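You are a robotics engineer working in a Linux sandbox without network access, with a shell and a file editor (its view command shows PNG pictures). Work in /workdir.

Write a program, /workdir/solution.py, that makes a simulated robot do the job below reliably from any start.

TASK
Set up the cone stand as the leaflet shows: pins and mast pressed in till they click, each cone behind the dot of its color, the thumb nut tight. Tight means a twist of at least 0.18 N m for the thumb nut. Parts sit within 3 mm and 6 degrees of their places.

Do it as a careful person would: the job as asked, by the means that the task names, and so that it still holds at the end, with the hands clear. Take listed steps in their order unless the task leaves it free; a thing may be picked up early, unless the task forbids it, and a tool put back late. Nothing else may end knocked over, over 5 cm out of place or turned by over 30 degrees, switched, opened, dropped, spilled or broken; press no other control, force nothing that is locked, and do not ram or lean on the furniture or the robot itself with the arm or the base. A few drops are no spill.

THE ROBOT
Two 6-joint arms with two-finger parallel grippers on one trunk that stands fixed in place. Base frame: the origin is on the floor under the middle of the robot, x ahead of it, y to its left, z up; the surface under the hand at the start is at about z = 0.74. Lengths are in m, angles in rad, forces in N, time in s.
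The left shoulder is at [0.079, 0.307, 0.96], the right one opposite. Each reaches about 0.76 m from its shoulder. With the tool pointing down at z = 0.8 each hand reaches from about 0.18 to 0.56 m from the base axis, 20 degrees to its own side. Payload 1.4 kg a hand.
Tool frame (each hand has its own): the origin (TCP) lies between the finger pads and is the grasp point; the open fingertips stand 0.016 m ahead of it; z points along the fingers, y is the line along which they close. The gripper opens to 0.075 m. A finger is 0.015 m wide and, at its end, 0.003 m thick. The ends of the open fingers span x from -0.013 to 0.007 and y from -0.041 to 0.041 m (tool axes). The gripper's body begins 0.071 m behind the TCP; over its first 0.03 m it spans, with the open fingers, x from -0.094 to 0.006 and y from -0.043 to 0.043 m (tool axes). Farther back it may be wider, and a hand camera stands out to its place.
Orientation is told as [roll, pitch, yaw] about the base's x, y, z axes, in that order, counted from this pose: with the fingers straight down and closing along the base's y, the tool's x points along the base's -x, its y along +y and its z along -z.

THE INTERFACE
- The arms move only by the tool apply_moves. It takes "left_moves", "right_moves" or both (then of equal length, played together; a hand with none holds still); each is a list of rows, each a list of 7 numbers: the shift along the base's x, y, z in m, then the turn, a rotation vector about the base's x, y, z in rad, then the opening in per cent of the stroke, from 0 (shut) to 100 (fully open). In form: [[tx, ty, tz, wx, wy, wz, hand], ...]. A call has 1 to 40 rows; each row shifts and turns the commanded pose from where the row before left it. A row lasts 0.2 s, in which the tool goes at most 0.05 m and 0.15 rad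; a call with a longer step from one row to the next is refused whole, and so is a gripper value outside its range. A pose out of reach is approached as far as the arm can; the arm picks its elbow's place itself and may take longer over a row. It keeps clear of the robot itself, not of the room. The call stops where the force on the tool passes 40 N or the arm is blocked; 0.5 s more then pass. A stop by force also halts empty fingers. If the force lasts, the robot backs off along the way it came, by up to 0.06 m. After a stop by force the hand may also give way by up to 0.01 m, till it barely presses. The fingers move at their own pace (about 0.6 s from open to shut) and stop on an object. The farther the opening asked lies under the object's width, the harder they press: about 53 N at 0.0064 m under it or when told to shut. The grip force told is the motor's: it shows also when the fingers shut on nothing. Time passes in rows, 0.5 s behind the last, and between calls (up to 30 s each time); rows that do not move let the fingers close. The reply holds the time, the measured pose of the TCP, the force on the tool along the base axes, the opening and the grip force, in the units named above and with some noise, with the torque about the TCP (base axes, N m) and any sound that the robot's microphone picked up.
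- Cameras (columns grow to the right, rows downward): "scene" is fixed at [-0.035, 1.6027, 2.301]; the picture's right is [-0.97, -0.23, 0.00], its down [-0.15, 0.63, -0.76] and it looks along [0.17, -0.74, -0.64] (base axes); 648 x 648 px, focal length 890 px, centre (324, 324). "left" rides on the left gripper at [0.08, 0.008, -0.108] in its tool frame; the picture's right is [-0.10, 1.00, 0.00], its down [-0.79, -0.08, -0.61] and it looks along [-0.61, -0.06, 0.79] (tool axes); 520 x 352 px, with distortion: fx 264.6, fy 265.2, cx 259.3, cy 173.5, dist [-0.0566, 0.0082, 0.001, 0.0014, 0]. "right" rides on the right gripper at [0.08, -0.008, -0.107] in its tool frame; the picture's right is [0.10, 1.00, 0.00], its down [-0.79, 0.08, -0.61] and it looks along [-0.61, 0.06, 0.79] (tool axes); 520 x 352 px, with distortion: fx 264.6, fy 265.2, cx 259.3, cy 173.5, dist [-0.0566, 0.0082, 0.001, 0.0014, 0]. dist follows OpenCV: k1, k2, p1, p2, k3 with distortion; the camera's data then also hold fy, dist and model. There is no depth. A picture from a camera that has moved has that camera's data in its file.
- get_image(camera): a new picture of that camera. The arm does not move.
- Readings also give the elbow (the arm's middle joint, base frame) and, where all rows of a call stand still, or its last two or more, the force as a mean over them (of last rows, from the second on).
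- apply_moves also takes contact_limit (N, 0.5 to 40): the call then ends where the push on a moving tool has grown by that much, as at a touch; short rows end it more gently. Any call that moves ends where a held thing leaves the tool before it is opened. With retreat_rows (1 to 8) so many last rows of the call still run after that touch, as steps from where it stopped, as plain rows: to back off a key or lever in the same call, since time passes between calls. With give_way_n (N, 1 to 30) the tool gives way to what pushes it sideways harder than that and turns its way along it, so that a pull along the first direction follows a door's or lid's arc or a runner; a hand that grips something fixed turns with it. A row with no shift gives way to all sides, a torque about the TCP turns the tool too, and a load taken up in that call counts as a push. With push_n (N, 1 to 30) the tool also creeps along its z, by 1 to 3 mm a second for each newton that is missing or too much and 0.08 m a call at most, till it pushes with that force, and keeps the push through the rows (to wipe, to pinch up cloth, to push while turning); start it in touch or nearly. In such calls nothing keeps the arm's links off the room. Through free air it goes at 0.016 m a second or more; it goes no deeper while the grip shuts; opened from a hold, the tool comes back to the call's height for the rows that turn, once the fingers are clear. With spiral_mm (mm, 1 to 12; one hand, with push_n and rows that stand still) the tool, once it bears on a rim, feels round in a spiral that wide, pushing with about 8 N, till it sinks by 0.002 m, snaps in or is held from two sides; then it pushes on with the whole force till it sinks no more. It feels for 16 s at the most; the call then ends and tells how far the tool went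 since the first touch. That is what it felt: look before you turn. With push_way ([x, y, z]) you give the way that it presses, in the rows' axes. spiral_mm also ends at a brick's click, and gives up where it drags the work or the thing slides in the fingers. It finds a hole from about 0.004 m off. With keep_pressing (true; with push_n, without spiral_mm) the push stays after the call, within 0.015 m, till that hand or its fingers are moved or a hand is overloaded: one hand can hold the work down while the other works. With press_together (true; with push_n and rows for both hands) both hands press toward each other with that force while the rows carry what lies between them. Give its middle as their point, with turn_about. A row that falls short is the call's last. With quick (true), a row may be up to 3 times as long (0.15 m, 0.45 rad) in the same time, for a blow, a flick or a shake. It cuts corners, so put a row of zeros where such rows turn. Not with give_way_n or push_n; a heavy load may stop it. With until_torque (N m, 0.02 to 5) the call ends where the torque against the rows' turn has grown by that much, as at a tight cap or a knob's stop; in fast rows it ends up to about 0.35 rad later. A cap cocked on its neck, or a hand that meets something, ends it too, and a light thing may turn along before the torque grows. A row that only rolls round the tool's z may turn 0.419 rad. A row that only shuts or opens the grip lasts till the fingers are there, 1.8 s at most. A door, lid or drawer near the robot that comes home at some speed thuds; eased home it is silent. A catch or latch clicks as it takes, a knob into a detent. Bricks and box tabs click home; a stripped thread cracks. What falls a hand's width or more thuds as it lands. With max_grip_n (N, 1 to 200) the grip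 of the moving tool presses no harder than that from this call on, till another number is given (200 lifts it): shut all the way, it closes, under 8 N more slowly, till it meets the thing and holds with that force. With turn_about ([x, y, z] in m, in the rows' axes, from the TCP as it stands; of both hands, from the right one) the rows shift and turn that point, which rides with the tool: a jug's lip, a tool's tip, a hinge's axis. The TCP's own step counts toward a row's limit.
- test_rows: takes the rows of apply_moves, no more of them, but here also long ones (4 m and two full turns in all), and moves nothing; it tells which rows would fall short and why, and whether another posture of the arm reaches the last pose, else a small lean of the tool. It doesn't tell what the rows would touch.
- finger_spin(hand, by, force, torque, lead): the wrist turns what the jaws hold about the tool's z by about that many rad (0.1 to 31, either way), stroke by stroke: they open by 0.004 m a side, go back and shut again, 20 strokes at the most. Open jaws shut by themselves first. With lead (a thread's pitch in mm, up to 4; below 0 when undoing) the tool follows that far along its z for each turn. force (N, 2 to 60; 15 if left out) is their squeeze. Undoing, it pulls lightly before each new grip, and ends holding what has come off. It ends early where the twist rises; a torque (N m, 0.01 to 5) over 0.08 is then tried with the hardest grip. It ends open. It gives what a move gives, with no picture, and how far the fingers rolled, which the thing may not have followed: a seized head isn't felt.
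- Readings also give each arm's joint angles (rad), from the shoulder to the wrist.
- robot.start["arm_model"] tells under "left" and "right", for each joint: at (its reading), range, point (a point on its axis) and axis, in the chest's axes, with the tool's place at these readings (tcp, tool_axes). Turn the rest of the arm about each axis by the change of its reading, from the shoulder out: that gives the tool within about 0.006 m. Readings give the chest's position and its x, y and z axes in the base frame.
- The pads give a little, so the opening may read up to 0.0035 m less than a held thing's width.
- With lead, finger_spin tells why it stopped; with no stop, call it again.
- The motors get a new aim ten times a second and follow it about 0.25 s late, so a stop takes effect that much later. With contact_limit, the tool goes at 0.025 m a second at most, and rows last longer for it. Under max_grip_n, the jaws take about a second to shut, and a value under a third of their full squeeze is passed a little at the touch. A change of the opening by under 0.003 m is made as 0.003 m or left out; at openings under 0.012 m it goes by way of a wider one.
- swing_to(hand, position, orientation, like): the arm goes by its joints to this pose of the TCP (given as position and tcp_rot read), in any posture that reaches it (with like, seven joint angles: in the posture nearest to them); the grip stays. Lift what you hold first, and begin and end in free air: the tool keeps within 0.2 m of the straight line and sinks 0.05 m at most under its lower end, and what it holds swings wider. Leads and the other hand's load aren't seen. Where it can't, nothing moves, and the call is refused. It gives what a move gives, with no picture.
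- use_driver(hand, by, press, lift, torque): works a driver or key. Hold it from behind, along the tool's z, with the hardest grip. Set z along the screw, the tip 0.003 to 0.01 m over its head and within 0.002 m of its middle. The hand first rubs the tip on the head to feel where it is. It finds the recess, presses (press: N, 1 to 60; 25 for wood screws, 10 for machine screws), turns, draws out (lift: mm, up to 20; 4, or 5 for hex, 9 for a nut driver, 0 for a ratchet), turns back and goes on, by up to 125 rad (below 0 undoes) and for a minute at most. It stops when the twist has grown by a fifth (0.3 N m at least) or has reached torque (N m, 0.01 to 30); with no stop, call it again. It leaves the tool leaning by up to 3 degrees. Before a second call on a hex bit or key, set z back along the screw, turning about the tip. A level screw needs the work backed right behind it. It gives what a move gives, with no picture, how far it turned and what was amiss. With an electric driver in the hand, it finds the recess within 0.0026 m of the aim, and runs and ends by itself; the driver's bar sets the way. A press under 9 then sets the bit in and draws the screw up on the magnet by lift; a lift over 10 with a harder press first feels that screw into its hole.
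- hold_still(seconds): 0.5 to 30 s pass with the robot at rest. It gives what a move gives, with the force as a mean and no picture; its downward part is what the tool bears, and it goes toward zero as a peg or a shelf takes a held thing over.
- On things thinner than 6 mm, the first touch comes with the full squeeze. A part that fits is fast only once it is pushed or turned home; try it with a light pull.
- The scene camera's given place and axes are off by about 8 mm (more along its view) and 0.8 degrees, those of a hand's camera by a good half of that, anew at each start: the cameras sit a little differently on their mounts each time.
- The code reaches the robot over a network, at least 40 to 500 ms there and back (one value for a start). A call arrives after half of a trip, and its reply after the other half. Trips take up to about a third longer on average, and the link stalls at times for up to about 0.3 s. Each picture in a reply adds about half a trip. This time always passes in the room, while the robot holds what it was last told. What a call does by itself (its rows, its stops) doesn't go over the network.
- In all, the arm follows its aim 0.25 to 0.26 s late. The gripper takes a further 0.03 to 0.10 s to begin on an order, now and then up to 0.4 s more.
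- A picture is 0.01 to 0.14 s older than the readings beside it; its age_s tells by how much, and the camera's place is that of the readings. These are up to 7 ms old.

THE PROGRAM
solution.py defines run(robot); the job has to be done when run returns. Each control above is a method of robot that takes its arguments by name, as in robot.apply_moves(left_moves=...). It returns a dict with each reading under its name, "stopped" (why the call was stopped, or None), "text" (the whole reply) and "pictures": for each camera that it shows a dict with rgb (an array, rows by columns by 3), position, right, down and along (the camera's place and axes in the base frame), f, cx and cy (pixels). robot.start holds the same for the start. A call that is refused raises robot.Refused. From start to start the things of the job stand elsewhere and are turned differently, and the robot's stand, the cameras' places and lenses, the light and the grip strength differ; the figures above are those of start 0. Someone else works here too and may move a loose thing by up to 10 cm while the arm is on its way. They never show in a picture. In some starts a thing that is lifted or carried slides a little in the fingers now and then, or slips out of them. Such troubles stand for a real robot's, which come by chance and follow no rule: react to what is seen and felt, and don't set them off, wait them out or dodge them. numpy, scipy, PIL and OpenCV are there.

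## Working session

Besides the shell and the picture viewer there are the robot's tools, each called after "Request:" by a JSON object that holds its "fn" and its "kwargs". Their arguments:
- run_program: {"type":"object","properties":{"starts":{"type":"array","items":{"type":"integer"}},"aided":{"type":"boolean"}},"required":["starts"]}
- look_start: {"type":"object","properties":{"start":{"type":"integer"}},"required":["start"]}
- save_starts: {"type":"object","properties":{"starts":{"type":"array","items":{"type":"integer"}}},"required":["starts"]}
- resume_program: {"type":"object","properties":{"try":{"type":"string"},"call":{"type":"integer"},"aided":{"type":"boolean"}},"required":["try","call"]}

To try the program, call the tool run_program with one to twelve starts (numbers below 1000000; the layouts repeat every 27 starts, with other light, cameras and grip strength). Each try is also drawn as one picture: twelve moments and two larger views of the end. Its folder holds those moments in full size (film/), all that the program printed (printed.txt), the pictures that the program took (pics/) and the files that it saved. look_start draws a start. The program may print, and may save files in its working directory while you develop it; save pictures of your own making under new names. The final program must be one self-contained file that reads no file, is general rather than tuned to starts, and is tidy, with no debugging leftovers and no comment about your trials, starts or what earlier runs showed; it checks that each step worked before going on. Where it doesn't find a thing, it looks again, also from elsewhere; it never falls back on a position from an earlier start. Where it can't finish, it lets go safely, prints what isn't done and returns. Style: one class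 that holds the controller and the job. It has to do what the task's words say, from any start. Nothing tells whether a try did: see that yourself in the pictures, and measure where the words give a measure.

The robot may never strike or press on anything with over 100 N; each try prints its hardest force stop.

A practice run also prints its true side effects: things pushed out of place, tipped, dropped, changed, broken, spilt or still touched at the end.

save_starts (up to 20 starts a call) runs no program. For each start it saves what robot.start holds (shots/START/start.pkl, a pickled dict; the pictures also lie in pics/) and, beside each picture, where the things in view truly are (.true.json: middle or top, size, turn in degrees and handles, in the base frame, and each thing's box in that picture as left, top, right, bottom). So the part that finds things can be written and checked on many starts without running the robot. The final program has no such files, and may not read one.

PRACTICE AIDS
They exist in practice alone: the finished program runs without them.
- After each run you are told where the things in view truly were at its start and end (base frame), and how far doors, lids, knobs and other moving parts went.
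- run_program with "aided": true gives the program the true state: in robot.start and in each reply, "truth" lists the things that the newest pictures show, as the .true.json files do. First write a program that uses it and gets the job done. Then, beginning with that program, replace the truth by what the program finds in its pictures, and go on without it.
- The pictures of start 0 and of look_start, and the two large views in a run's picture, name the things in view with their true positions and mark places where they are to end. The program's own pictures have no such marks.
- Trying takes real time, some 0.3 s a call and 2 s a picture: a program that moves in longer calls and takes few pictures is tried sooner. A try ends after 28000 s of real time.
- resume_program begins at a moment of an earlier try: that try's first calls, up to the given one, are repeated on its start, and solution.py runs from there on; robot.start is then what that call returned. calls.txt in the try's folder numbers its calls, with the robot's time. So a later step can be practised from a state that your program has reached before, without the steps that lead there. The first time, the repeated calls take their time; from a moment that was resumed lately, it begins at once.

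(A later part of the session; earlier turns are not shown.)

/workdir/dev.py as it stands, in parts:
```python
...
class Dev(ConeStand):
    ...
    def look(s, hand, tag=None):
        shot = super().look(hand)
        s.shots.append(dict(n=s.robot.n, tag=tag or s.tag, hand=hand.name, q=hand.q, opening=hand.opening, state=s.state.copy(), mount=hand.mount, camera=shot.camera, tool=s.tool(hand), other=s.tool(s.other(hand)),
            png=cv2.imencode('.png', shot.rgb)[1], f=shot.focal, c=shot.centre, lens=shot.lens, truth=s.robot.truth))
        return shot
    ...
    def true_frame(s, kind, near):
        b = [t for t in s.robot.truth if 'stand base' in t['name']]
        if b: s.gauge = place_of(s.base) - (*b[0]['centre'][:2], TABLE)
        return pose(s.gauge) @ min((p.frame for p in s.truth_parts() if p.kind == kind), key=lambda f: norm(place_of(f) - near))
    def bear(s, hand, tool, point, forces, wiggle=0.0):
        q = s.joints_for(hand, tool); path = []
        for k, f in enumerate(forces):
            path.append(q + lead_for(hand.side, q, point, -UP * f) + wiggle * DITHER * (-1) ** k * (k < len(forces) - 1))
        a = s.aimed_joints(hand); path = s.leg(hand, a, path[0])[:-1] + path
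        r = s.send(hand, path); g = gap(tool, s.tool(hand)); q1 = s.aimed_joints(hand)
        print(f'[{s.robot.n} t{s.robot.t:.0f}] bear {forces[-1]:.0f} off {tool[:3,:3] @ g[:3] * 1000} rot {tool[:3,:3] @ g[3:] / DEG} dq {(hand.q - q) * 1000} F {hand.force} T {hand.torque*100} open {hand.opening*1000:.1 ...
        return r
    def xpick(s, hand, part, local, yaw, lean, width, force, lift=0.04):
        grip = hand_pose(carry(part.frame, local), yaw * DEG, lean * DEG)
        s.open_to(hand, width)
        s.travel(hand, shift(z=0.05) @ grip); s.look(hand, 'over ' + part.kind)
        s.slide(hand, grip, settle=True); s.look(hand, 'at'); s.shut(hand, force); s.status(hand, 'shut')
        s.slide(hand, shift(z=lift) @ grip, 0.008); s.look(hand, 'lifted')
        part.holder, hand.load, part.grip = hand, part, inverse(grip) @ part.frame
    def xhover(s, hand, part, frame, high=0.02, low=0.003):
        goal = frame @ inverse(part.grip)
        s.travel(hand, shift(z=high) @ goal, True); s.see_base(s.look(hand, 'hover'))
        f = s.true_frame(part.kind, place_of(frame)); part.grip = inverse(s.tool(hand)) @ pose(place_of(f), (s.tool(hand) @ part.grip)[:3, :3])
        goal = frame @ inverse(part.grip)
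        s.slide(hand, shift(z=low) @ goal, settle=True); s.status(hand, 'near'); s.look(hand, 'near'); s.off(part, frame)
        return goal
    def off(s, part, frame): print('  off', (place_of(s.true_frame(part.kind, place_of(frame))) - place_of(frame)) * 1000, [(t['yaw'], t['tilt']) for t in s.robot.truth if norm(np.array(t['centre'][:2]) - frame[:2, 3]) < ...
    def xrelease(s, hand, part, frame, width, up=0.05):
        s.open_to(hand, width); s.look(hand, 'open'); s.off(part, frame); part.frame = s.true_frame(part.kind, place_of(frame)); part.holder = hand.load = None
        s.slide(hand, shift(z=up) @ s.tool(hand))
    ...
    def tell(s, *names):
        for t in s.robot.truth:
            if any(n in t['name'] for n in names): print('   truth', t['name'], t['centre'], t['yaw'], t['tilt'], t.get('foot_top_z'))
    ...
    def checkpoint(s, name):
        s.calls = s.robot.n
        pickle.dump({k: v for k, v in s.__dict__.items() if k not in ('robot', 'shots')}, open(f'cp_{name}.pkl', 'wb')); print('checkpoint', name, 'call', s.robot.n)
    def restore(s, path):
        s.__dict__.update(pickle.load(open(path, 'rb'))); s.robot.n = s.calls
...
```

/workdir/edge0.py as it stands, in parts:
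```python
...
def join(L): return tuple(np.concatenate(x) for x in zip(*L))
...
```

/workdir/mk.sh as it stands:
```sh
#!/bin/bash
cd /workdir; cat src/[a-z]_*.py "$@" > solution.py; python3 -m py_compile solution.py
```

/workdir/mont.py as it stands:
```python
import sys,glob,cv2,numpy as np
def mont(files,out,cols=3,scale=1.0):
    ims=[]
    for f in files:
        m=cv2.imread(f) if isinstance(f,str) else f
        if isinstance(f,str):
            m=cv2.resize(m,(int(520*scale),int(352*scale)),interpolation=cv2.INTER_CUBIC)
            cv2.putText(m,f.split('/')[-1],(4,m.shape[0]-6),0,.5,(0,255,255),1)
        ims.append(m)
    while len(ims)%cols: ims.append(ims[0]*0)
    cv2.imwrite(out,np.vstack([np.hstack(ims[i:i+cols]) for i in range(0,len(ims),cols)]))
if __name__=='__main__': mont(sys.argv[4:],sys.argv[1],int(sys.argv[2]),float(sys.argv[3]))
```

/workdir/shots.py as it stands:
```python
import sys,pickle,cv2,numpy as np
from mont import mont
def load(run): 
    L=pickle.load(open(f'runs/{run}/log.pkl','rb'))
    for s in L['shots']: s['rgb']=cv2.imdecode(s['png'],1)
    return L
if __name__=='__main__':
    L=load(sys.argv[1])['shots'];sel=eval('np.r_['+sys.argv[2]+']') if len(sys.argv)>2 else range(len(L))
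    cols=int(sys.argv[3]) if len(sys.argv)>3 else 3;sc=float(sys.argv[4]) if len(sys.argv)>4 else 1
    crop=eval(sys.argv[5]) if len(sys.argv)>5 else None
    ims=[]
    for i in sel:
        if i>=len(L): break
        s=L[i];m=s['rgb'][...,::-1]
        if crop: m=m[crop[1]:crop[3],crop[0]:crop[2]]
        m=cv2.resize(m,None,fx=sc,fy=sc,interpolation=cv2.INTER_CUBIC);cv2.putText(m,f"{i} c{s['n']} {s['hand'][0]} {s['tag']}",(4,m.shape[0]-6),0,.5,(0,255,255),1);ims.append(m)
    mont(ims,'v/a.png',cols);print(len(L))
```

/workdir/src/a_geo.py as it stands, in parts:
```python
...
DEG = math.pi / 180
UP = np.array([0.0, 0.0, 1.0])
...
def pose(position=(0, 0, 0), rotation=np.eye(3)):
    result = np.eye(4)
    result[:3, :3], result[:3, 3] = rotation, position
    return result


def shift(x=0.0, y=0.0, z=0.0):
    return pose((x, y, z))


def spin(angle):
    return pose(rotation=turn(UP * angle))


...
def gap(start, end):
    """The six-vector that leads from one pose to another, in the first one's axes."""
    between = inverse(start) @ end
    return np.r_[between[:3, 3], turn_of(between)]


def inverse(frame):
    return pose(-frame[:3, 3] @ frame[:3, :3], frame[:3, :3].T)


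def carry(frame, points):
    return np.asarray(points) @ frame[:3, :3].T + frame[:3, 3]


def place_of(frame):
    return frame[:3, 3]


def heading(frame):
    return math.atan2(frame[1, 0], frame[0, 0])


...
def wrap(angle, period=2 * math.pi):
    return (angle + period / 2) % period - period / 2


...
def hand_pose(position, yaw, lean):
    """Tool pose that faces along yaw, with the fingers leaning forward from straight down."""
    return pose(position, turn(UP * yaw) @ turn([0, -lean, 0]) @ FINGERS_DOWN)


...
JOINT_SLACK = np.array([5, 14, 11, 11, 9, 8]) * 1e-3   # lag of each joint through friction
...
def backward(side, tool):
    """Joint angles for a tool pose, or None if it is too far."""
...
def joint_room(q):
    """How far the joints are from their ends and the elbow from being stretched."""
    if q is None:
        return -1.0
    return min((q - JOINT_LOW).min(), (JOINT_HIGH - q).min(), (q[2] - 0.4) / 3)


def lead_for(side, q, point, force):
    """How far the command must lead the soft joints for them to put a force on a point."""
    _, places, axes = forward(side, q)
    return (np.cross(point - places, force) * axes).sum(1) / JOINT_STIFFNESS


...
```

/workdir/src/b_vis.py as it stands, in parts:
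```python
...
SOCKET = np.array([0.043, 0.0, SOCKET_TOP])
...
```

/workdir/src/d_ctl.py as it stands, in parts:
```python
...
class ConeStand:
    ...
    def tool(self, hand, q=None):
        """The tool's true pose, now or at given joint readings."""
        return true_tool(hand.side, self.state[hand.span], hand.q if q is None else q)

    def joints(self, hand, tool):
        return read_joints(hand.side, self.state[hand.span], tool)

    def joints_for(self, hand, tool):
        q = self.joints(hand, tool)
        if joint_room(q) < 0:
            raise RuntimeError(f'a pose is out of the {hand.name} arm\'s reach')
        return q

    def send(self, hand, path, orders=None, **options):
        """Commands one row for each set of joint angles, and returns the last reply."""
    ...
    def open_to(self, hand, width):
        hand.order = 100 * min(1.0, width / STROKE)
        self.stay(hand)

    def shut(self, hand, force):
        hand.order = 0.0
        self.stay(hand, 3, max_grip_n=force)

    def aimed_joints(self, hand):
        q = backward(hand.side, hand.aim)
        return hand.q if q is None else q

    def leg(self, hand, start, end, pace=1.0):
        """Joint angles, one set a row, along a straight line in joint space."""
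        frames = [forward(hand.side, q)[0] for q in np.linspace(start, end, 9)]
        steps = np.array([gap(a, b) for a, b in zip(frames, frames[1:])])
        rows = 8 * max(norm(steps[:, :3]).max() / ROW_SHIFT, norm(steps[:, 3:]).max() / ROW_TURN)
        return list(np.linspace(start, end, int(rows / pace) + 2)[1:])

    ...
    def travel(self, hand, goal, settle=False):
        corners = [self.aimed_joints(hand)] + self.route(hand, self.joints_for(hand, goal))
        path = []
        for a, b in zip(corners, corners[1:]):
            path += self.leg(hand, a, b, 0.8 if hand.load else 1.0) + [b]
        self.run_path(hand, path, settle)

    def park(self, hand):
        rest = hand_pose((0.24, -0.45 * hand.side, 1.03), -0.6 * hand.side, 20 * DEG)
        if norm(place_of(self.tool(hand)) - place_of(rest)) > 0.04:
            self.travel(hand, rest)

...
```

View /workdir/v/a.png

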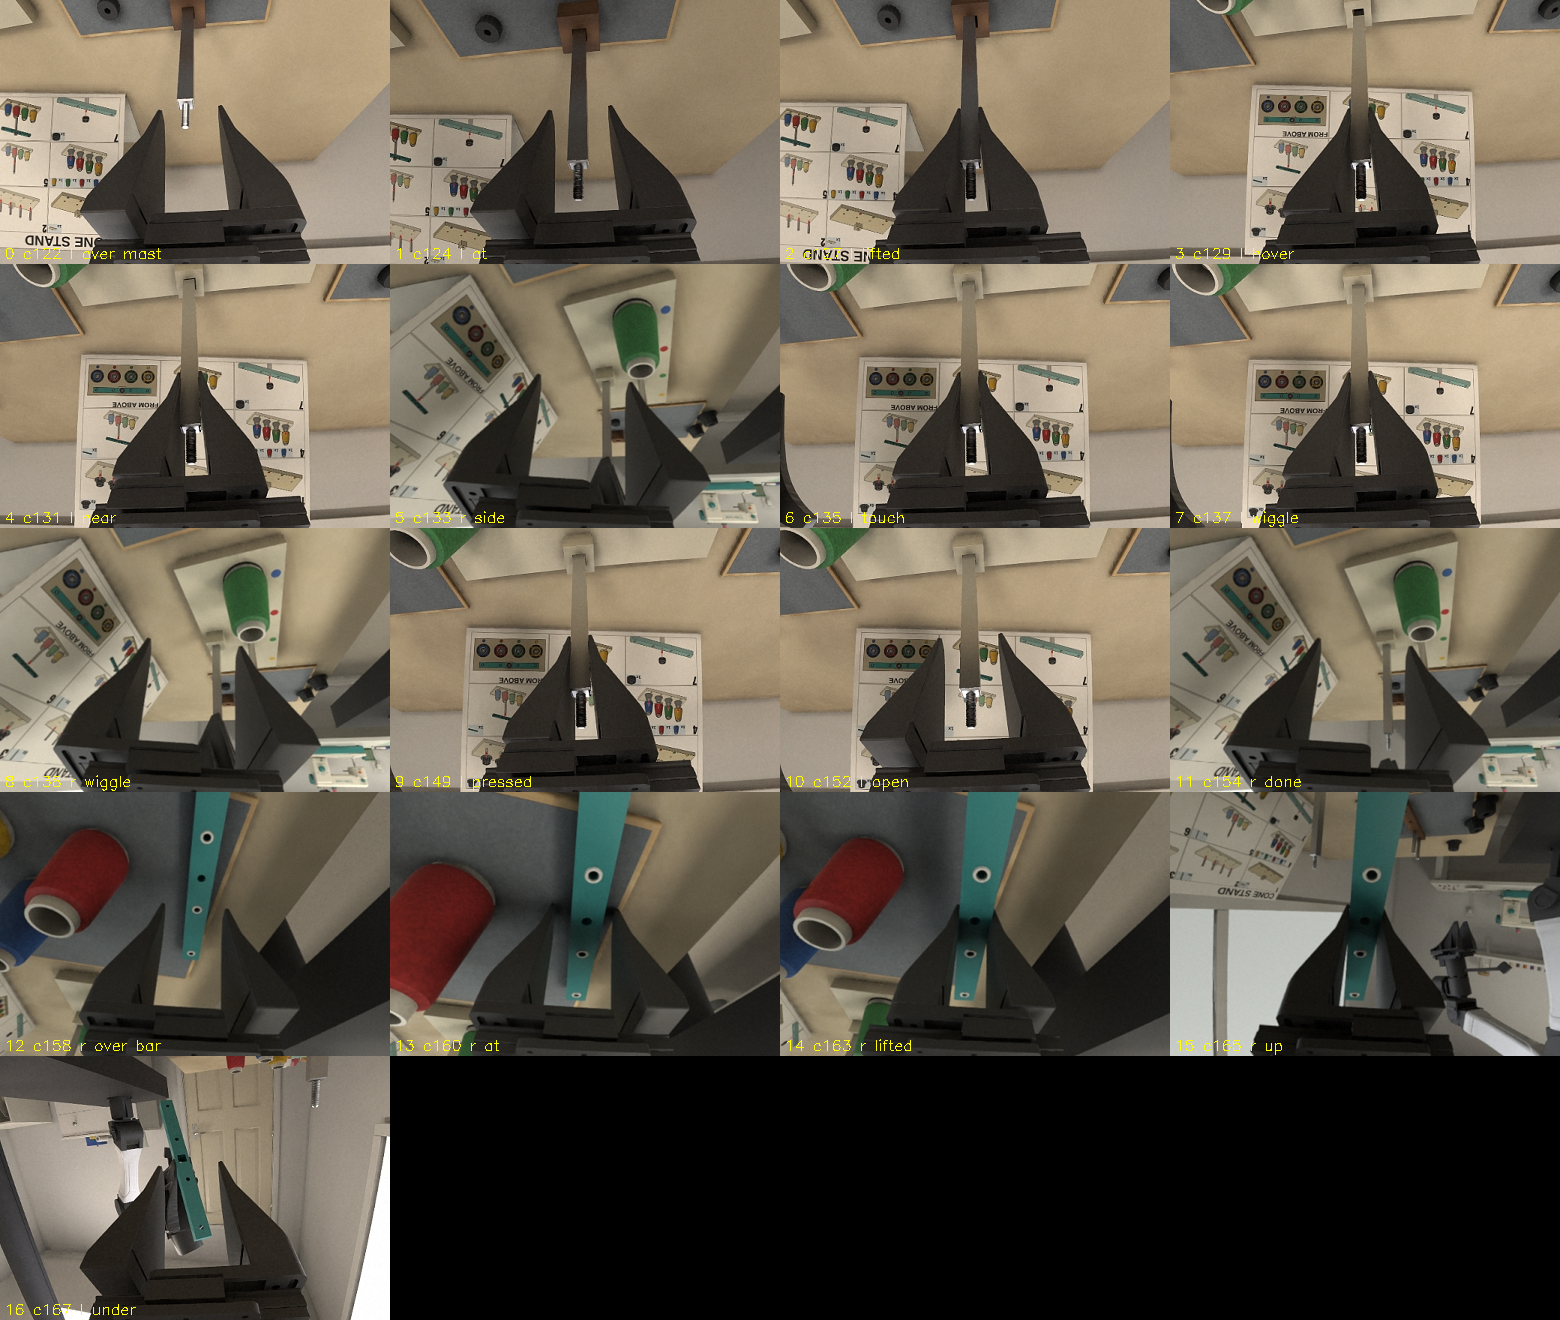

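```bash
cd /workdir; python3 - <<'EOF'
from shots import *
L=load('011_start4')['shots']
def c(i,x,y,w=80,h=110,s=5): return cv2.resize(L[i]['rgb'][y:y+h,x:x+w,::-1],None,fx=s,fy=s,interpolation=cv2.INTER_CUBIC)
mont([c(0,208,90),c(1,210,180),c(16,200,85),c(16,380,0),c(3,210,0),c(4,210,0),c(5,245,100),c(13,225,90)],'v/a.png',4)
EOF
```

```text
(no output)
```

View /workdir/v/a.png

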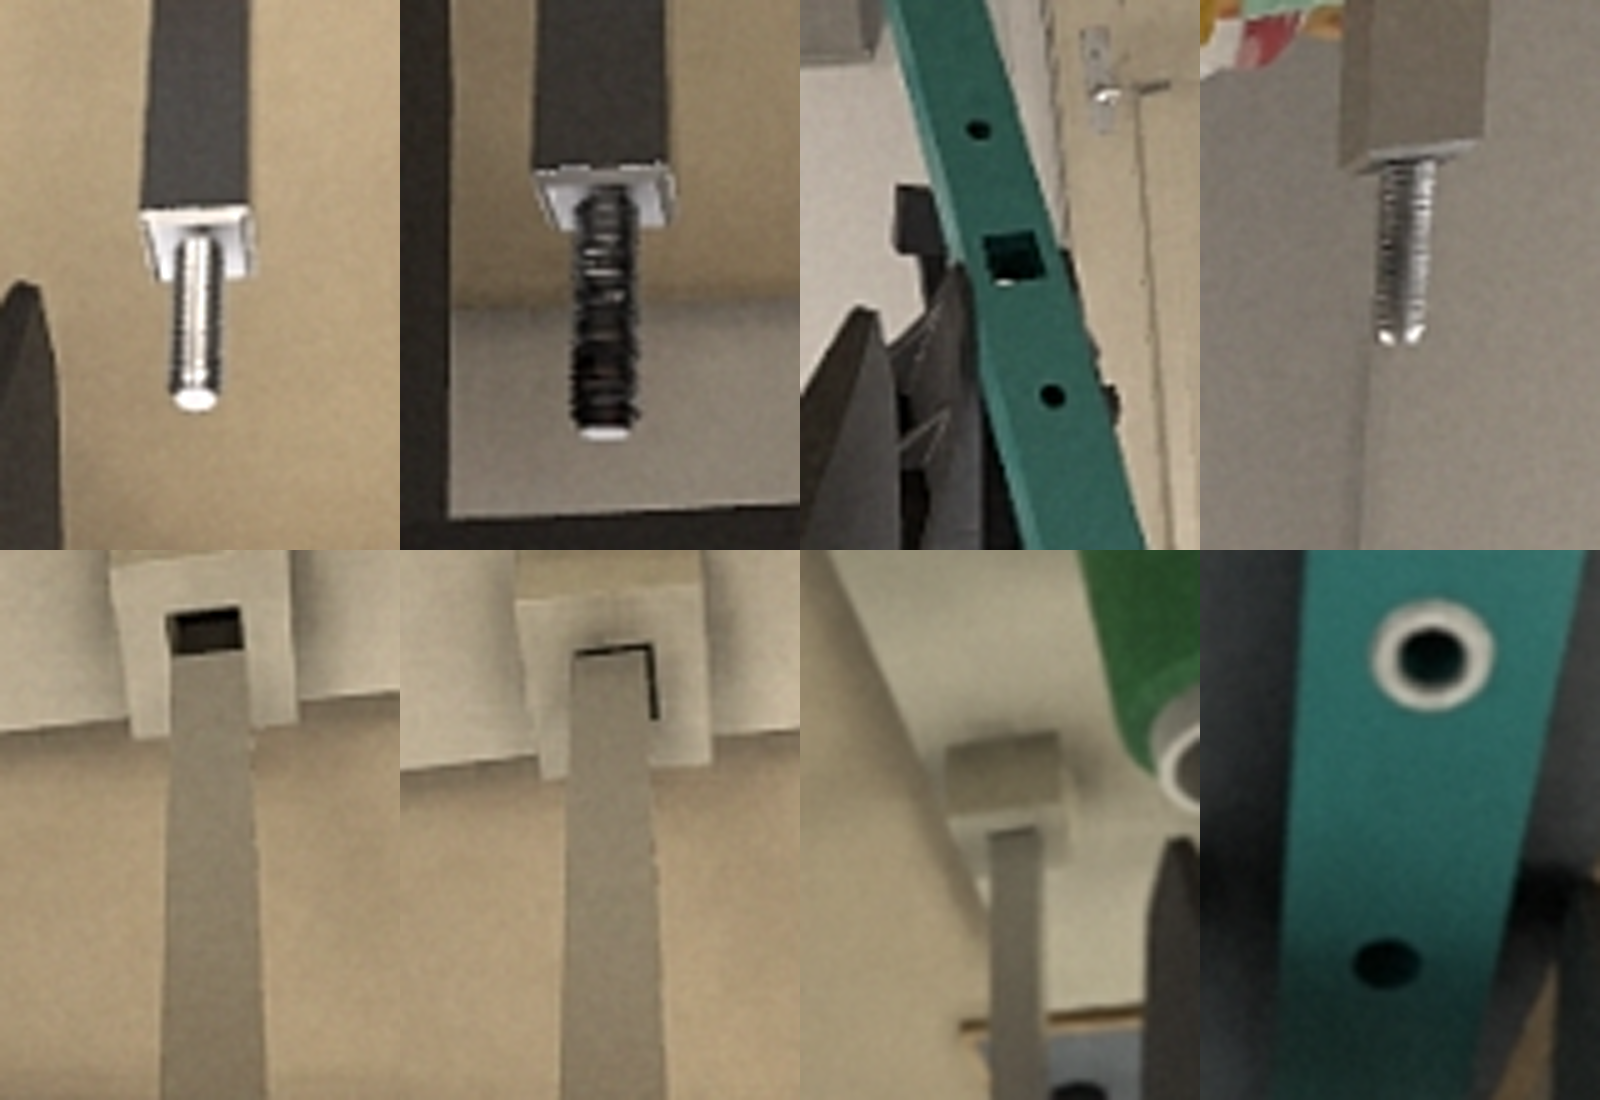

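```bash
cd /workdir
cat > x5.py <<'EOF'
def experiment(s):
    s.restore('/workdir/runs/011_start4/cp_mast.pkl')
    L, R = s.hands
    get = lambda kind, y: min((p for p in s.parts if p.kind == kind), key=lambda p: abs(p.frame[1, 3] - y))
    s.park(L)
    b = get('bar', 0); top = s.base @ pose(SOCKET) @ shift(z=0.166)
    if abs(wrap(heading(b.frame))) > 1.5: b.frame = b.frame @ spin(math.pi)
    opts = []
    for lean in range(5, 50, 3):
        for y in (0, -0.02, -0.04):
            g = hand_pose((0, y, 0.008), 90 * DEG, lean * DEG) @ shift(0.001, 0, -0.010)
            opts.append((min(joint_room(s.joints(R, f @ g)) for f in (b.frame, shift(z=0.03) @ top)) - 0.002 * lean + y, lean, y, g))
    _, lean, y, g = max(opts, key=lambda o: o[0]); print(_, lean, y)
    s.xpick(R, b, place_of(g), heading(b.frame) / DEG + 90, lean, 0.045, 40, 0.05)
    goal = s.xhover(R, b, top); p = place_of(top)
    s.travel(L, hand_pose(p + (-0.10, 0.12, 0.02), -45 * DEG, 45 * DEG)); s.look(L, 'side')
    for z in (0.008, 0.014, 0.020, 0.026, 0.032, 0.036):
        s.bear(R, shift(z=-z) @ goal, p, [1] * 7, 1.0); s.off(b, top)
    s.look(R, 'down'); s.look(L, 'down')
    s.xrelease(R, b, top, 0.04, 0.05); s.look(L, 'done'); s.park(R); s.tell('bar', 'mast')
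    s.checkpoint('bar')
    n = get('nut', 0)
    g = hand_pose((0, 0, 0.0095), 0, 25 * DEG) @ shift(0.001, 0, -0.009)
    s.xpick(L, n, place_of(g), 10, 25, 0.042, 20, 0.05)
    s.travel(L, hand_pose((0.30, 0.08, 1.03), -60 * DEG, 70 * DEG)); s.look(L, 'up')
    s.travel(R, hand_pose((0.36, -0.03, 0.99), 100 * DEG, 70 * DEG)); s.look(R, 'under'); s.park(R)
    s.checkpoint('nut')
EOF
./mk.sh dev.py x5.py
```

```text
(no output)
```

Request:
{"fn": "resume_program", "kwargs": {"try": "011_start4", "call": 154, "aided": true}}

```text
start 4: the program ran to its end; ended at 291 s after 2 calls; force stops 0; side effects: none; picture: runs/012_start4/film.png
truly, at the start (base frame, m): cone stand base middle [0.404, 0.06, 0.762], turned -88.0 degrees; cone holder middle [0.225, 0.417, 0.762], turned 111.0 degrees; yellow thread cone middle [0.485, -0.32, 0.791], turned -89.0 degrees; cone holder middle [0.263, 0.011, 0.755], turned -118.0 degrees; green thread cone middle [0.394, -0.166, 0.791], turned 23.0 degrees; cone holder middle [0.21, 0.331, 0.759], turned -92.0 degrees; red thread cone middle [0.385, -0.312, 0.791], turned -89.0 degrees; cone holder middle [0.289, 0.602, 0.755], turned -48.0 degrees; blue thread cone middle [0.476, -0.186, 0.791], turned 6.0 degrees; thread guide bar middle [0.293, -0.321, 0.756], turned 98.0 degrees; spool pin middle [0.386, 0.475, 0.793], turned -90.0 degrees; spool pin middle [0.386, 0.415, 0.793], turned -90.0 degrees; spool pin middle [0.386, 0.355, 0.793], turned -90.0 degrees; spool pin middle [0.386, 0.295, 0.793], turned -90.0 degrees; square mast middle [0.466, 0.415, 0.843], turned -90.0 degrees; thumb nut middle [0.461, 0.315, 0.755], turned -90.0 degrees
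truly, at the end (base frame, m): cone stand base middle [0.404, 0.06, 0.762], turned -88.0 degrees; cone holder middle [0.225, 0.417, 0.762], turned 111.0 degrees; cone holder middle [0.392, -0.048, 0.776], turned -116.0 degrees; green thread cone middle [0.391, -0.048, 0.807], turned 22.0 degrees; cone holder middle [0.21, 0.331, 0.759], turned -92.0 degrees; cone holder middle [0.289, 0.602, 0.755], turned -48.0 degrees; thread guide bar middle [0.293, -0.321, 0.756], turned 98.0 degrees; spool pin middle [0.386, 0.475, 0.793], turned -90.0 degrees; spool pin middle [0.386, 0.415, 0.793], turned -90.0 degrees; spool pin middle [0.386, 0.096, 0.79], turned -91.0 degrees; square mast middle [0.447, 0.062, 0.856], turned -88.0 degrees; thumb nut middle [0.461, 0.315, 0.755], turned -90.0 degrees; cone stand thread parts board middle [0.399, -0.252, 0.744], turned -89.0 degrees; leaflet middle [0.695, 0.054, 0.873], turned -97.0 degrees; cone stand pin parts board middle [0.366, 0.385, 0.759], turned -90.0 degrees; doll quilt middle [0.591, -0.482, 0.759], its own corners [[0.567, -0.525, 0.741], [0.502, -0.471, 0.741], [0.722, -0.483, 0.741], [0.674, -0.597, 0.741]], 26% lying open
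-0.24306564637897615 38 0
Traceback (most recent call last):
  File "solution.py", line 984, in run
    try: experiment(s)
         ~~~~~~~~~~^^^
  File "solution.py", line 1000, in experiment
    s.xpick(R, b, place_of(g), heading(b.frame) / DEG + 90, lean, 0.045, 40, 0.05)
    ~~~~~~~^^^^^^^^^^^^^^^^^^^^^^^^^^^^^^^^^^^^^^^^^^^^^^^^^^^^^^^^^^^^^^^^^^^^^^^
  File "solution.py", line 953, in xpick
    s.travel(hand, shift(z=0.05) @ grip); s.look(hand, 'over ' + part.kind)
    ~~~~~~~~^^^^^^^^^^^^^^^^^^^^^^^^^^^^
  File "solution.py", line 770, in travel
    corners = [self.aimed_joints(hand)] + self.route(hand, self.joints_for(hand, goal))
                                                           ~~~~~~~~~~~~~~~^^^^^^^^^^^^
  File "solution.py", line 626, in joints_for
    raise RuntimeError(f'a pose is out of the {hand.name} arm\'s reach')
RuntimeError: a pose is out of the right arm's reach
```

```bash
cd /workdir; cat > t10.py <<'EOF'
exec(open('src/a_geo.py').read())
np.set_printoptions(precision=2,suppress=True,linewidth=160)
print('place: best room (lean) by socket x,y for right hand yaw+90, offset 0/-40/-80')
for sy in(.08,.04,0,-.04,-.08,-.14):
  row=[]
  for sx in(.38,.42,.45,.48,.51):
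    o=[]
    for off in(0,-.04,-.08):
      b=max((joint_room(backward(1,hand_pose((sx,sy+off,.975),90*DEG,l*DEG))),l) for l in range(-30,60,3));o.append('%5.2f(%2d)'%b)
    row.append(' '.join(o))
  print(sy,' | '.join(row))
for l in range(-10,50,5):
  print(l,backward(1,hand_pose((.447,.062,.975),90*DEG,l*DEG)),backward(-1,hand_pose((.447,.062,.975),-90*DEG,l*DEG)),backward(1,hand_pose((.293,-.321,.76),98*DEG,l*DEG)))
EOF
python3 t10.py
```

```text
place: best room (lean) by socket x,y for right hand yaw+90, offset 0/-40/-80
0.08  0.41(57)  0.45(57)  0.47(57) |  0.35(57)  0.38(57)  0.41(57) |  0.29(57)  0.33(57)  0.35(57) |  0.22(57)  0.26(57)  0.29(57) |  0.12(57)  0.18(57)  0.21(57)
0.04  0.45(57)  0.47(57)  0.49(57) |  0.38(57)  0.41(57)  0.42(57) |  0.33(57)  0.35(57)  0.37(57) |  0.26(57)  0.29(57)  0.31(57) |  0.18(57)  0.21(57)  0.23(57)
0  0.47(57)  0.49(57)  0.49(57) |  0.41(57)  0.42(57)  0.43(57) |  0.35(57)  0.37(57)  0.37(57) |  0.29(57)  0.31(57)  0.31(57) |  0.21(57)  0.23(57)  0.24(57)
-0.04  0.49(57)  0.49(57)  0.49(57) |  0.42(57)  0.43(57)  0.42(57) |  0.37(57)  0.37(57)  0.37(57) |  0.31(57)  0.31(57)  0.31(57) |  0.23(57)  0.24(57)  0.23(57)
-0.08  0.49(57)  0.49(57)  0.47(57) |  0.43(57)  0.42(57)  0.41(57) |  0.37(57)  0.37(57)  0.35(57) |  0.31(57)  0.31(57)  0.29(57) |  0.24(57)  0.23(57)  0.21(57)
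-0.14  0.48(57)  0.40(51)  0.29(33) |  0.42(57)  0.36(51)  0.24(36) |  0.36(57)  0.30(54)  0.19(36) |  0.30(57)  0.23(54)  0.11(39) |  0.22(57)  0.14(57)  0.00(42)
-10 None None [ 0.22  0.33  2.54  0.29  1.74 -1.49]
-5 None None [ 0.16  0.3   2.54  0.3   1.66 -1.55]
0 None None [ 0.1   0.28  2.54  0.32  1.57 -1.61]
5 None [ 0.6   1.02  0.29  1.78  1.5  -0.96] [ 0.04  0.27  2.53  0.35  1.48 -1.68]
10 None [ 0.58  0.84  0.62  1.58  1.42 -0.99] [-0.03  0.27  2.51  0.39  1.4  -1.74]
15 None [ 0.55  0.75  0.78  1.46  1.35 -1.  ] [-0.09  0.29  2.49  0.43  1.32 -1.81]
20 None [ 0.52  0.68  0.91  1.37  1.27 -1.02] [-0.15  0.31  2.46  0.48  1.24 -1.88]
25 None [ 0.49  0.63  1.02  1.28  1.19 -1.04] [-0.21  0.34  2.42  0.53  1.16 -1.96]
30 None [ 0.46  0.58  1.11  1.2   1.11 -1.05] [-0.27  0.39  2.38  0.6   1.09 -2.03]
35 [ 0.66  0.86  0.66  1.22  1.1  -0.81] [ 0.43  0.53  1.2   1.12  1.02 -1.06] [-0.32  0.44  2.34  0.67  1.03 -2.11]
40 [ 0.64  0.76  0.87  1.05  1.03 -0.8 ] [ 0.4   0.5   1.28  1.05  0.94 -1.06] [-0.37  0.5   2.28  0.75  0.97 -2.2 ]
45 [ 0.62  0.68  1.04  0.9   0.96 -0.78] [ 0.37  0.46  1.36  0.97  0.85 -1.07] [-0.41  0.56  2.23  0.83  0.92 -2.29]
```

```bash
cd /workdir; python3 - <<'EOF'
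s=open('x5.py').read()
s=s.replace("if abs(wrap(heading(b.frame))) > 1.5:","if abs(wrap(heading(b.frame))) < 1.5:")
open('x5.py','w').write(s)
EOF
./mk.sh dev.py x5.py
```

```text
(no output)
```

Request:
{"fn": "resume_program", "kwargs": {"try": "011_start4", "call": 154, "aided": true}}

```text
start 4: the program ran to its end; ended at 387 s after 42 calls; force stops 0; side effects: cs nut is still touched; picture: runs/013_start4/film.png
truly, at the start (base frame, m): cone stand base middle [0.404, 0.06, 0.762], turned -88.0 degrees; cone holder middle [0.225, 0.417, 0.762], turned 111.0 degrees; yellow thread cone middle [0.485, -0.32, 0.791], turned -89.0 degrees; cone holder middle [0.263, 0.011, 0.755], turned -118.0 degrees; green thread cone middle [0.394, -0.166, 0.791], turned 23.0 degrees; cone holder middle [0.21, 0.331, 0.759], turned -92.0 degrees; red thread cone middle [0.385, -0.312, 0.791], turned -89.0 degrees; cone holder middle [0.289, 0.602, 0.755], turned -48.0 degrees; blue thread cone middle [0.476, -0.186, 0.791], turned 6.0 degrees; thread guide bar middle [0.293, -0.321, 0.756], turned 98.0 degrees; spool pin middle [0.386, 0.475, 0.793], turned -90.0 degrees; spool pin middle [0.386, 0.415, 0.793], turned -90.0 degrees; spool pin middle [0.386, 0.355, 0.793], turned -90.0 degrees; spool pin middle [0.386, 0.295, 0.793], turned -90.0 degrees; square mast middle [0.466, 0.415, 0.843], turned -90.0 degrees; thumb nut middle [0.461, 0.315, 0.755], turned -90.0 degrees
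truly, at the end (base frame, m): cone stand base middle [0.404, 0.06, 0.762], turned -88.0 degrees; cone holder middle [0.225, 0.417, 0.762], turned 111.0 degrees; yellow thread cone middle [0.485, -0.32, 0.791], turned -89.0 degrees; cone holder middle [0.392, -0.048, 0.776], turned -116.0 degrees; green thread cone middle [0.391, -0.048, 0.807], turned 22.0 degrees; cone holder middle [0.21, 0.331, 0.759], turned -92.0 degrees; red thread cone middle [0.385, -0.312, 0.791], turned -89.0 degrees; cone holder middle [0.289, 0.602, 0.755], turned -48.0 degrees; blue thread cone middle [0.448, -0.249, 0.791], turned 7.0 degrees; thread guide bar middle [0.447, 0.062, 0.931], turned -87.0 degrees; spool pin middle [0.386, 0.475, 0.793], turned -90.0 degrees; spool pin middle [0.386, 0.415, 0.793], turned -90.0 degrees; spool pin middle [0.386, 0.096, 0.79], turned -91.0 degrees; square mast middle [0.447, 0.062, 0.856], turned -88.0 degrees; thumb nut middle [0.306, 0.067, 1.029], turned -156.0 degrees; cone stand thread parts board middle [0.399, -0.252, 0.744], turned -89.0 degrees
0.08511214844035475 47 0
[161 t305] shut right [ 294.  -312.4  765.7] F [-1.   0.   0.1] T [-3. -5.  0.] open 21.8
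[167 t326] near right [451.7  47.7 967.2] F [-0.6 -0.4 -1.7] T [ 1. -2. -7.] open 21.8
  off [-1.  -0.4 -0. ] [(-88.0, 1)]
[171 t333] bear 1 off [ 0.4 -0.5 -3.9] rot [-0.3  0.1  0. ] dq [-0.1  5.7  3.2 -2.3  3.5 -3.6] F [ 3.6  3.4 -0.9] T [-1.  2. -7.] open 21.8
  off [ -1.   -0.4 -12. ] [(-87.0, 1)]
[172 t335] bear 1 off [-0.3  0.3 -3.5] rot [-0.3 -0.1  0.2] dq [ 1.9  3.8  5.2 -4.4  3.5 -4.6] F [-1.6 -0.8 -0.7] T [-2.  7.  0.] open 21.8
  off [ -1.   -0.4 -18. ] [(-87.0, 1)]
[173 t337] bear 1 off [-0.7  0.9 -0.8] rot [ 0.1 -0.1  0.2] dq [ 1.9 -1.8  7.4 -8.  -1.5 -1.6] F [-6.6 -3.  -4. ] T [11. -8.  5.] open 21.8
  off [ -1.   -0.4 -20. ] [(-87.0, 1)]
[174 t340] bear 1 off [-1.6  1.9  4.4] rot [ 0.7 -0.2  0.5] dq [  1.9  -8.1   1.7  -2.  -10.5  -1.6] F [2.4 0.4 1.7] T [10. -3.  9.] open 21.8
  off [ -1.    0.6 -21. ] [(-87.0, 1)]
[175 t342] bear 1 off [0.3 0.4 3.1] rot [ 0.7 -0.3  0.2] dq [-2.1 -7.9  6.9 -9.4 -8.5 -1.6] F [-0.5  0.7  0.1] T [-5.  6. -3.] open 21.8
  off [ -1.    0.6 -28. ] [(-87.0, 1)]
[176 t344] bear 1 off [0.3 1.1 7.8] rot [ 1.1 -0.6  0.3] dq [ -2.1 -13.5   0.6  -4.5 -12.5  -1.6] F [5.  2.5 3.4] T [-9.  2. -3.] open 21.8
  off [  0.    0.6 -28. ] [(-87.0, 1)]
  off [  0.    0.6 -28. ] [(-87.0, 0)]
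   truth thread guide bar [0.447, 0.062, 0.931] -87.0 0 [0.923, 0.939]
   truth square mast [0.447, 0.062, 0.856] -88.0 0 [0.761, 0.951]
checkpoint bar call 183
[189 t368] shut left [453.9 313.4 766.7] F [0.7 0.  2. ] T [ 3. 11. -5.] open 25.0
checkpoint nut call 196
```

```bash
cd /workdir; python3 shots.py 013_start4 0:15 4 0.75
```

```text
15
```

View /workdir/v/a.png

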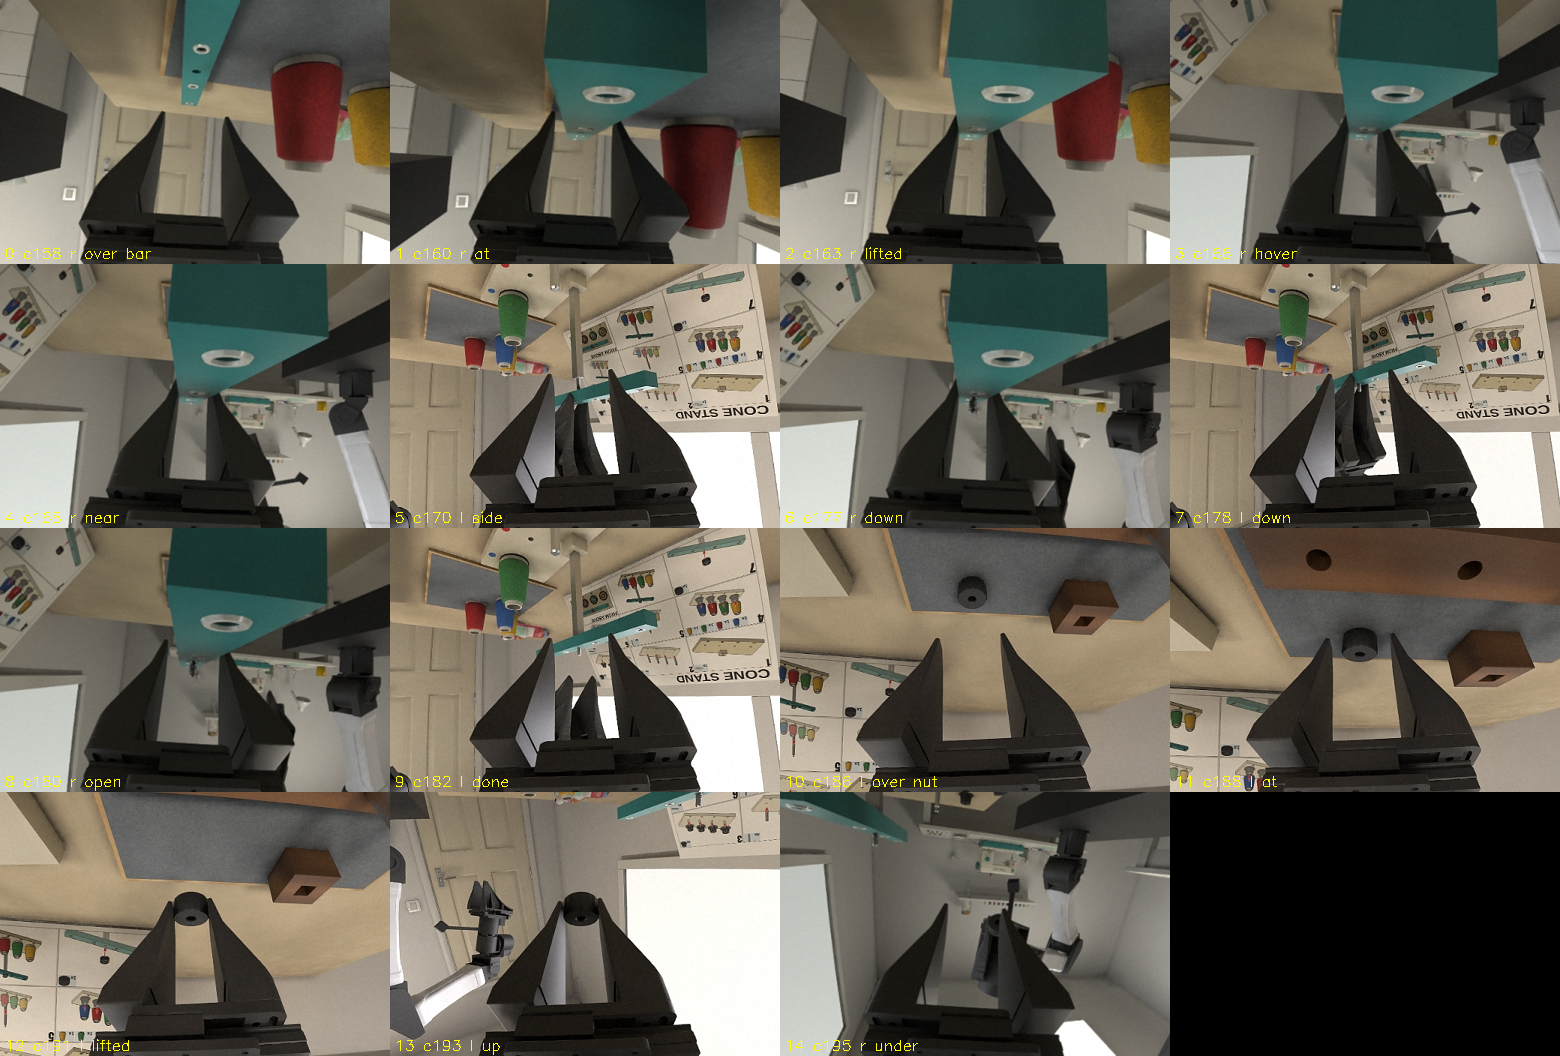

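```bash
cd /workdir
cat > x6.py <<'EOF'
def experiment(s):
    s.restore('/workdir/runs/013_start4/cp_nut.pkl')
    L, R = s.hands; n = L.load
    p = carry(s.base, SOCKET + (0, 0, 0.166))
    g = inverse(n.grip); y0 = heading(g) - math.pi
    ok = [a for a in range(-150, 90, 5) if joint_room(s.joints(L, pose(p) @ spin(a * DEG - y0) @ g)) > 0.05]; print(ok[0], ok[-1])
    hi, lo = ok[-1] * DEG - y0, ok[0] * DEG - y0
    top = pose(p) @ spin(hi - 0.3)
    goal = s.xhover(L, n, top, 0.012); g = inverse(n.grip)
    s.travel(R, hand_pose(p + (-0.10, -0.11, 0.015), 45 * DEG, 50 * DEG)); s.look(R, 'side')
    s.bear(L, goal, p, [0, 1, 2, 3, 3]); s.off(n, top)
    s.bear(L, shift(z=-0.001) @ goal, p, [3] * 7, 1.0); s.off(n, top); s.look(L, 'on'); s.look(R, 'on'); s.park(R)
    s.checkpoint('on')
    a = hi - 0.3; z = 0
    for stroke in range(8):
        for part in range(2):
            b = (a + lo) / 2 if part == 0 else lo
            path, end = [], None
            angles = np.linspace(a, b, int(abs(a - b) / 0.1) + 2)
            qs = [s.joints_for(L, pose(p + UP * z) @ spin(t) @ g) for t in angles]
            path = [q + 0.85 * JOINT_SLACK * np.clip((q - q0) / 0.004, -1, 1) + lead_for(L.side, q, p, -UP * 3) for q0, q in zip(qs, qs[1:])]
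            s.send(L, s.leg(L, s.aimed_joints(L), path[0])[:-1] + path); a = b
            t = pose(p + UP * z) @ spin(a) @ g; d = gap(t @ n.grip, s.tool(L) @ n.grip)
            print(f'stroke {stroke} off {(place_of(s.tool(L) @ n.grip) - p) * 1000} rot {d[3:] / DEG} F {L.force} T {L.torque * 100} open {L.opening * 1000:.1f}')
        s.look(L, 'stroke'); s.off(n, top); z = place_of(s.true_frame('nut', p))[2] - p[2]
        s.bear(L, pose(p + UP * z) @ spin(a) @ g, p, [0, 0])
        if stroke < 1 and z > -0.0015: break
        s.open_to(L, 0.037)
        qs = [s.joints_for(L, pose(p + UP * z) @ spin(t) @ g) for t in np.linspace(a, hi - 0.3, int(abs(a - hi) / 0.12) + 2)]; a = hi - 0.3
        s.send(L, [q + 0.85 * JOINT_SLACK * np.clip((q - q0) / 0.004, -1, 1) for q0, q in zip(qs, qs[1:])])
        s.look(L, 'back'); s.off(n, top); s.shut(L, 20)
    s.checkpoint('strokes')
EOF
./mk.sh dev.py x6.py
```

```text
(no output)
```

Request:
{"fn": "resume_program", "kwargs": {"try": "013_start4", "call": 196, "aided": true}}

```text
start 4: the program ran to its end; ended at 550 s after 75 calls; force stops 0; side effects: cs nut is still touched; picture: runs/014_start4/film.png
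truly, at the start (base frame, m): cone stand base middle [0.404, 0.06, 0.762], turned -88.0 degrees; cone holder middle [0.225, 0.417, 0.762], turned 111.0 degrees; yellow thread cone middle [0.485, -0.32, 0.791], turned -89.0 degrees; cone holder middle [0.263, 0.011, 0.755], turned -118.0 degrees; green thread cone middle [0.394, -0.166, 0.791], turned 23.0 degrees; cone holder middle [0.21, 0.331, 0.759], turned -92.0 degrees; red thread cone middle [0.385, -0.312, 0.791], turned -89.0 degrees; cone holder middle [0.289, 0.602, 0.755], turned -48.0 degrees; blue thread cone middle [0.476, -0.186, 0.791], turned 6.0 degrees; thread guide bar middle [0.293, -0.321, 0.756], turned 98.0 degrees; spool pin middle [0.386, 0.475, 0.793], turned -90.0 degrees; spool pin middle [0.386, 0.415, 0.793], turned -90.0 degrees; spool pin middle [0.386, 0.355, 0.793], turned -90.0 degrees; spool pin middle [0.386, 0.295, 0.793], turned -90.0 degrees; square mast middle [0.466, 0.415, 0.843], turned -90.0 degrees; thumb nut middle [0.461, 0.315, 0.755], turned -90.0 degrees
truly, at the end (base frame, m): cone stand base middle [0.404, 0.06, 0.762], turned -88.0 degrees; cone holder middle [0.225, 0.417, 0.762], turned 111.0 degrees; yellow thread cone middle [0.485, -0.32, 0.791], turned -89.0 degrees; cone holder middle [0.392, -0.048, 0.776], turned -116.0 degrees; green thread cone middle [0.391, -0.048, 0.807], turned 22.0 degrees; cone holder middle [0.21, 0.331, 0.759], turned -92.0 degrees; red thread cone middle [0.385, -0.312, 0.791], turned -89.0 degrees; cone holder middle [0.289, 0.602, 0.755], turned -48.0 degrees; blue thread cone middle [0.448, -0.249, 0.791], turned 7.0 degrees; thread guide bar middle [0.447, 0.062, 0.931], turned -87.0 degrees; spool pin middle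 [0.386, 0.475, 0.793], turned -90.0 degrees; spool pin middle [0.386, 0.415, 0.793], turned -90.0 degrees; spool pin middle [0.386, 0.096, 0.79], turned -91.0 degrees; square mast middle [0.447, 0.062, 0.856], turned -88.0 degrees; thumb nut middle [0.447, 0.062, 0.95], turned 22.0 degrees; leaflet middle [0.695, 0.054, 0.873], turned -97.0 degrees
   3.] open 24.8
  off [ 0.   0.6 -6.5] [(35.0, 0)]
stroke 2 off [ 0.1  3.4 -5.9] rot [0.3 0.4 0.6] F [-2.9  2.   1.3] T [ 3. -6. 12.] open 25.0
stroke 2 off [ 3.3  3.4 -6.3] rot [0.2 0.6 0.6] F [-9.2  4.9 -0.2] T [ 0. -6. 10.] open 25.0
  off [ 0.   0.6 -6.5] [(-87.0, 0)]
[227 t455] bear 0 off [2.7 1.4 1.8] rot [ 0.4 -0.5  0.2] dq [ -1.5   5.6 -17.5   7.2  11.    0.9] F [-3.2  1.2  0.1] T [ 1. -6.  7.] open 25.0
  off [ 0.   0.6 -6.5] [(-88.0, 0)]
stroke 3 off [-0.1  2.4 -5.6] rot [0.1 0.5 0.6] F [-6.3  3.6  0.4] T [-13. -13.  12.] open 24.2
stroke 3 off [ 3.2  2.1 -5.1] rot [0.3 0.5 0.4] F [-4.9  2.   1.2] T [ 0. -5.  7.] open 24.2
  off [-1.   0.6 -7.5] [(151.0, 0)]
[235 t472] bear 0 off [2.4 0.7 3.1] rot [ 0.3 -0.6  0.2] dq [ -0.5   3.6 -19.1   7.9   9.    1.9] F [-3.9  2.  -0.2] T [-1. -2.  1.] open 24.2
  off [ 0.   0.6 -7.5] [(151.0, 0)]
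stroke 4 off [-0.4  3.1 -7.3] rot [0.2 0.7 0.6] F [-5.8  3.8  0.5] T [-5. -4.  6.] open 25.1
stroke 4 off [ 2.8  1.2 -6.2] rot [0.3 0.9 0.1] F [1.  0.1 3.7] T [-10.  -6.  11.] open 25.1
  off [ 0.   0.6 -7.5] [(29.0, 0)]
[243 t488] bear 0 off [2.3 1.  1.4] rot [ 0.7 -0.5  0.2] dq [  1.5   6.6 -18.1   7.9  16.    3.9] F [-3.8  1.7  0.7] T [-3. -4.  4.] open 25.1
  off [ 0.   0.6 -7.5] [(29.0, 0)]
stroke 5 off [ 1.   2.9 -6.4] rot [0.4 0.1 0.5] F [-1.3  0.4  1. ] T [  9. -19.  11.] open 24.5
stroke 5 off [ 2.5  1.1 -7.1] rot [-0.1  0.9  0.2] F [-11.5   5.    0.2] T [ -3. -20.  11.] open 24.3
  off [ 0.   0.6 -8.5] [(-95.0, 0)]
[251 t506] bear 0 off [2.2 0.5 2.3] rot [ 0.7 -0.3  0.2] dq [  1.5  12.5 -31.7  18.5  13.    3.9] F [ 4.2 -1.2  2.1] T [  2. -10.   3.] open 24.3
  off [ 0.   0.6 -8.5] [(-96.0, 0)]
stroke 6 off [ 0.3  3.2 -7.6] rot [0.3 0.3 0.6] F [-5.8  3.8  0.5] T [  7. -18.   8.] open 24.8
stroke 6 off [ 2.1  0.8 -7. ] rot [0.3 0.7 0.4] F [ 1.8 -0.8  2.7] T [-3.  0.  2.] open 24.8
  off [-1.   0.6 -8.5] [(144.0, 0)]
[259 t524] bear 0 off [2.5 0.3 1.9] rot [ 0.4 -0.6  0.4] dq [  1.5   2.5 -12.7   0.5  13.    7.9] F [-0.1  0.4 -0.1] T [ 1. -3. -1.] open 24.8
  off [ 0.   0.6 -8.5] [(144.0, 0)]
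stroke 7 off [-1.2  3.  -7.9] rot [0.3 0.4 0.9] F [-4.5  3.7 -0.5] T [-11.  -2.  12.] open 25.0
stroke 7 off [ 2.3  2.4 -7.7] rot [0.2 0.8 0.7] F [-7.   4.   0.5] T [ 3. -1.  8.] open 25.0
  off [-1.   0.6 -8.5] [(21.0, 0)]
[267 t541] bear 0 off [2.4 1.9 1.8] rot [ 0.6 -0.6  0.8] dq [-0.5 -1.5 -5.7 -2.5 16.  12.9] F [ 3.5 -1.4  1.7] T [ 4. 10.  5.] open 25.0
  off [ 0.   0.6 -8.5] [(21.0, 0)]
checkpoint strokes call 271
```

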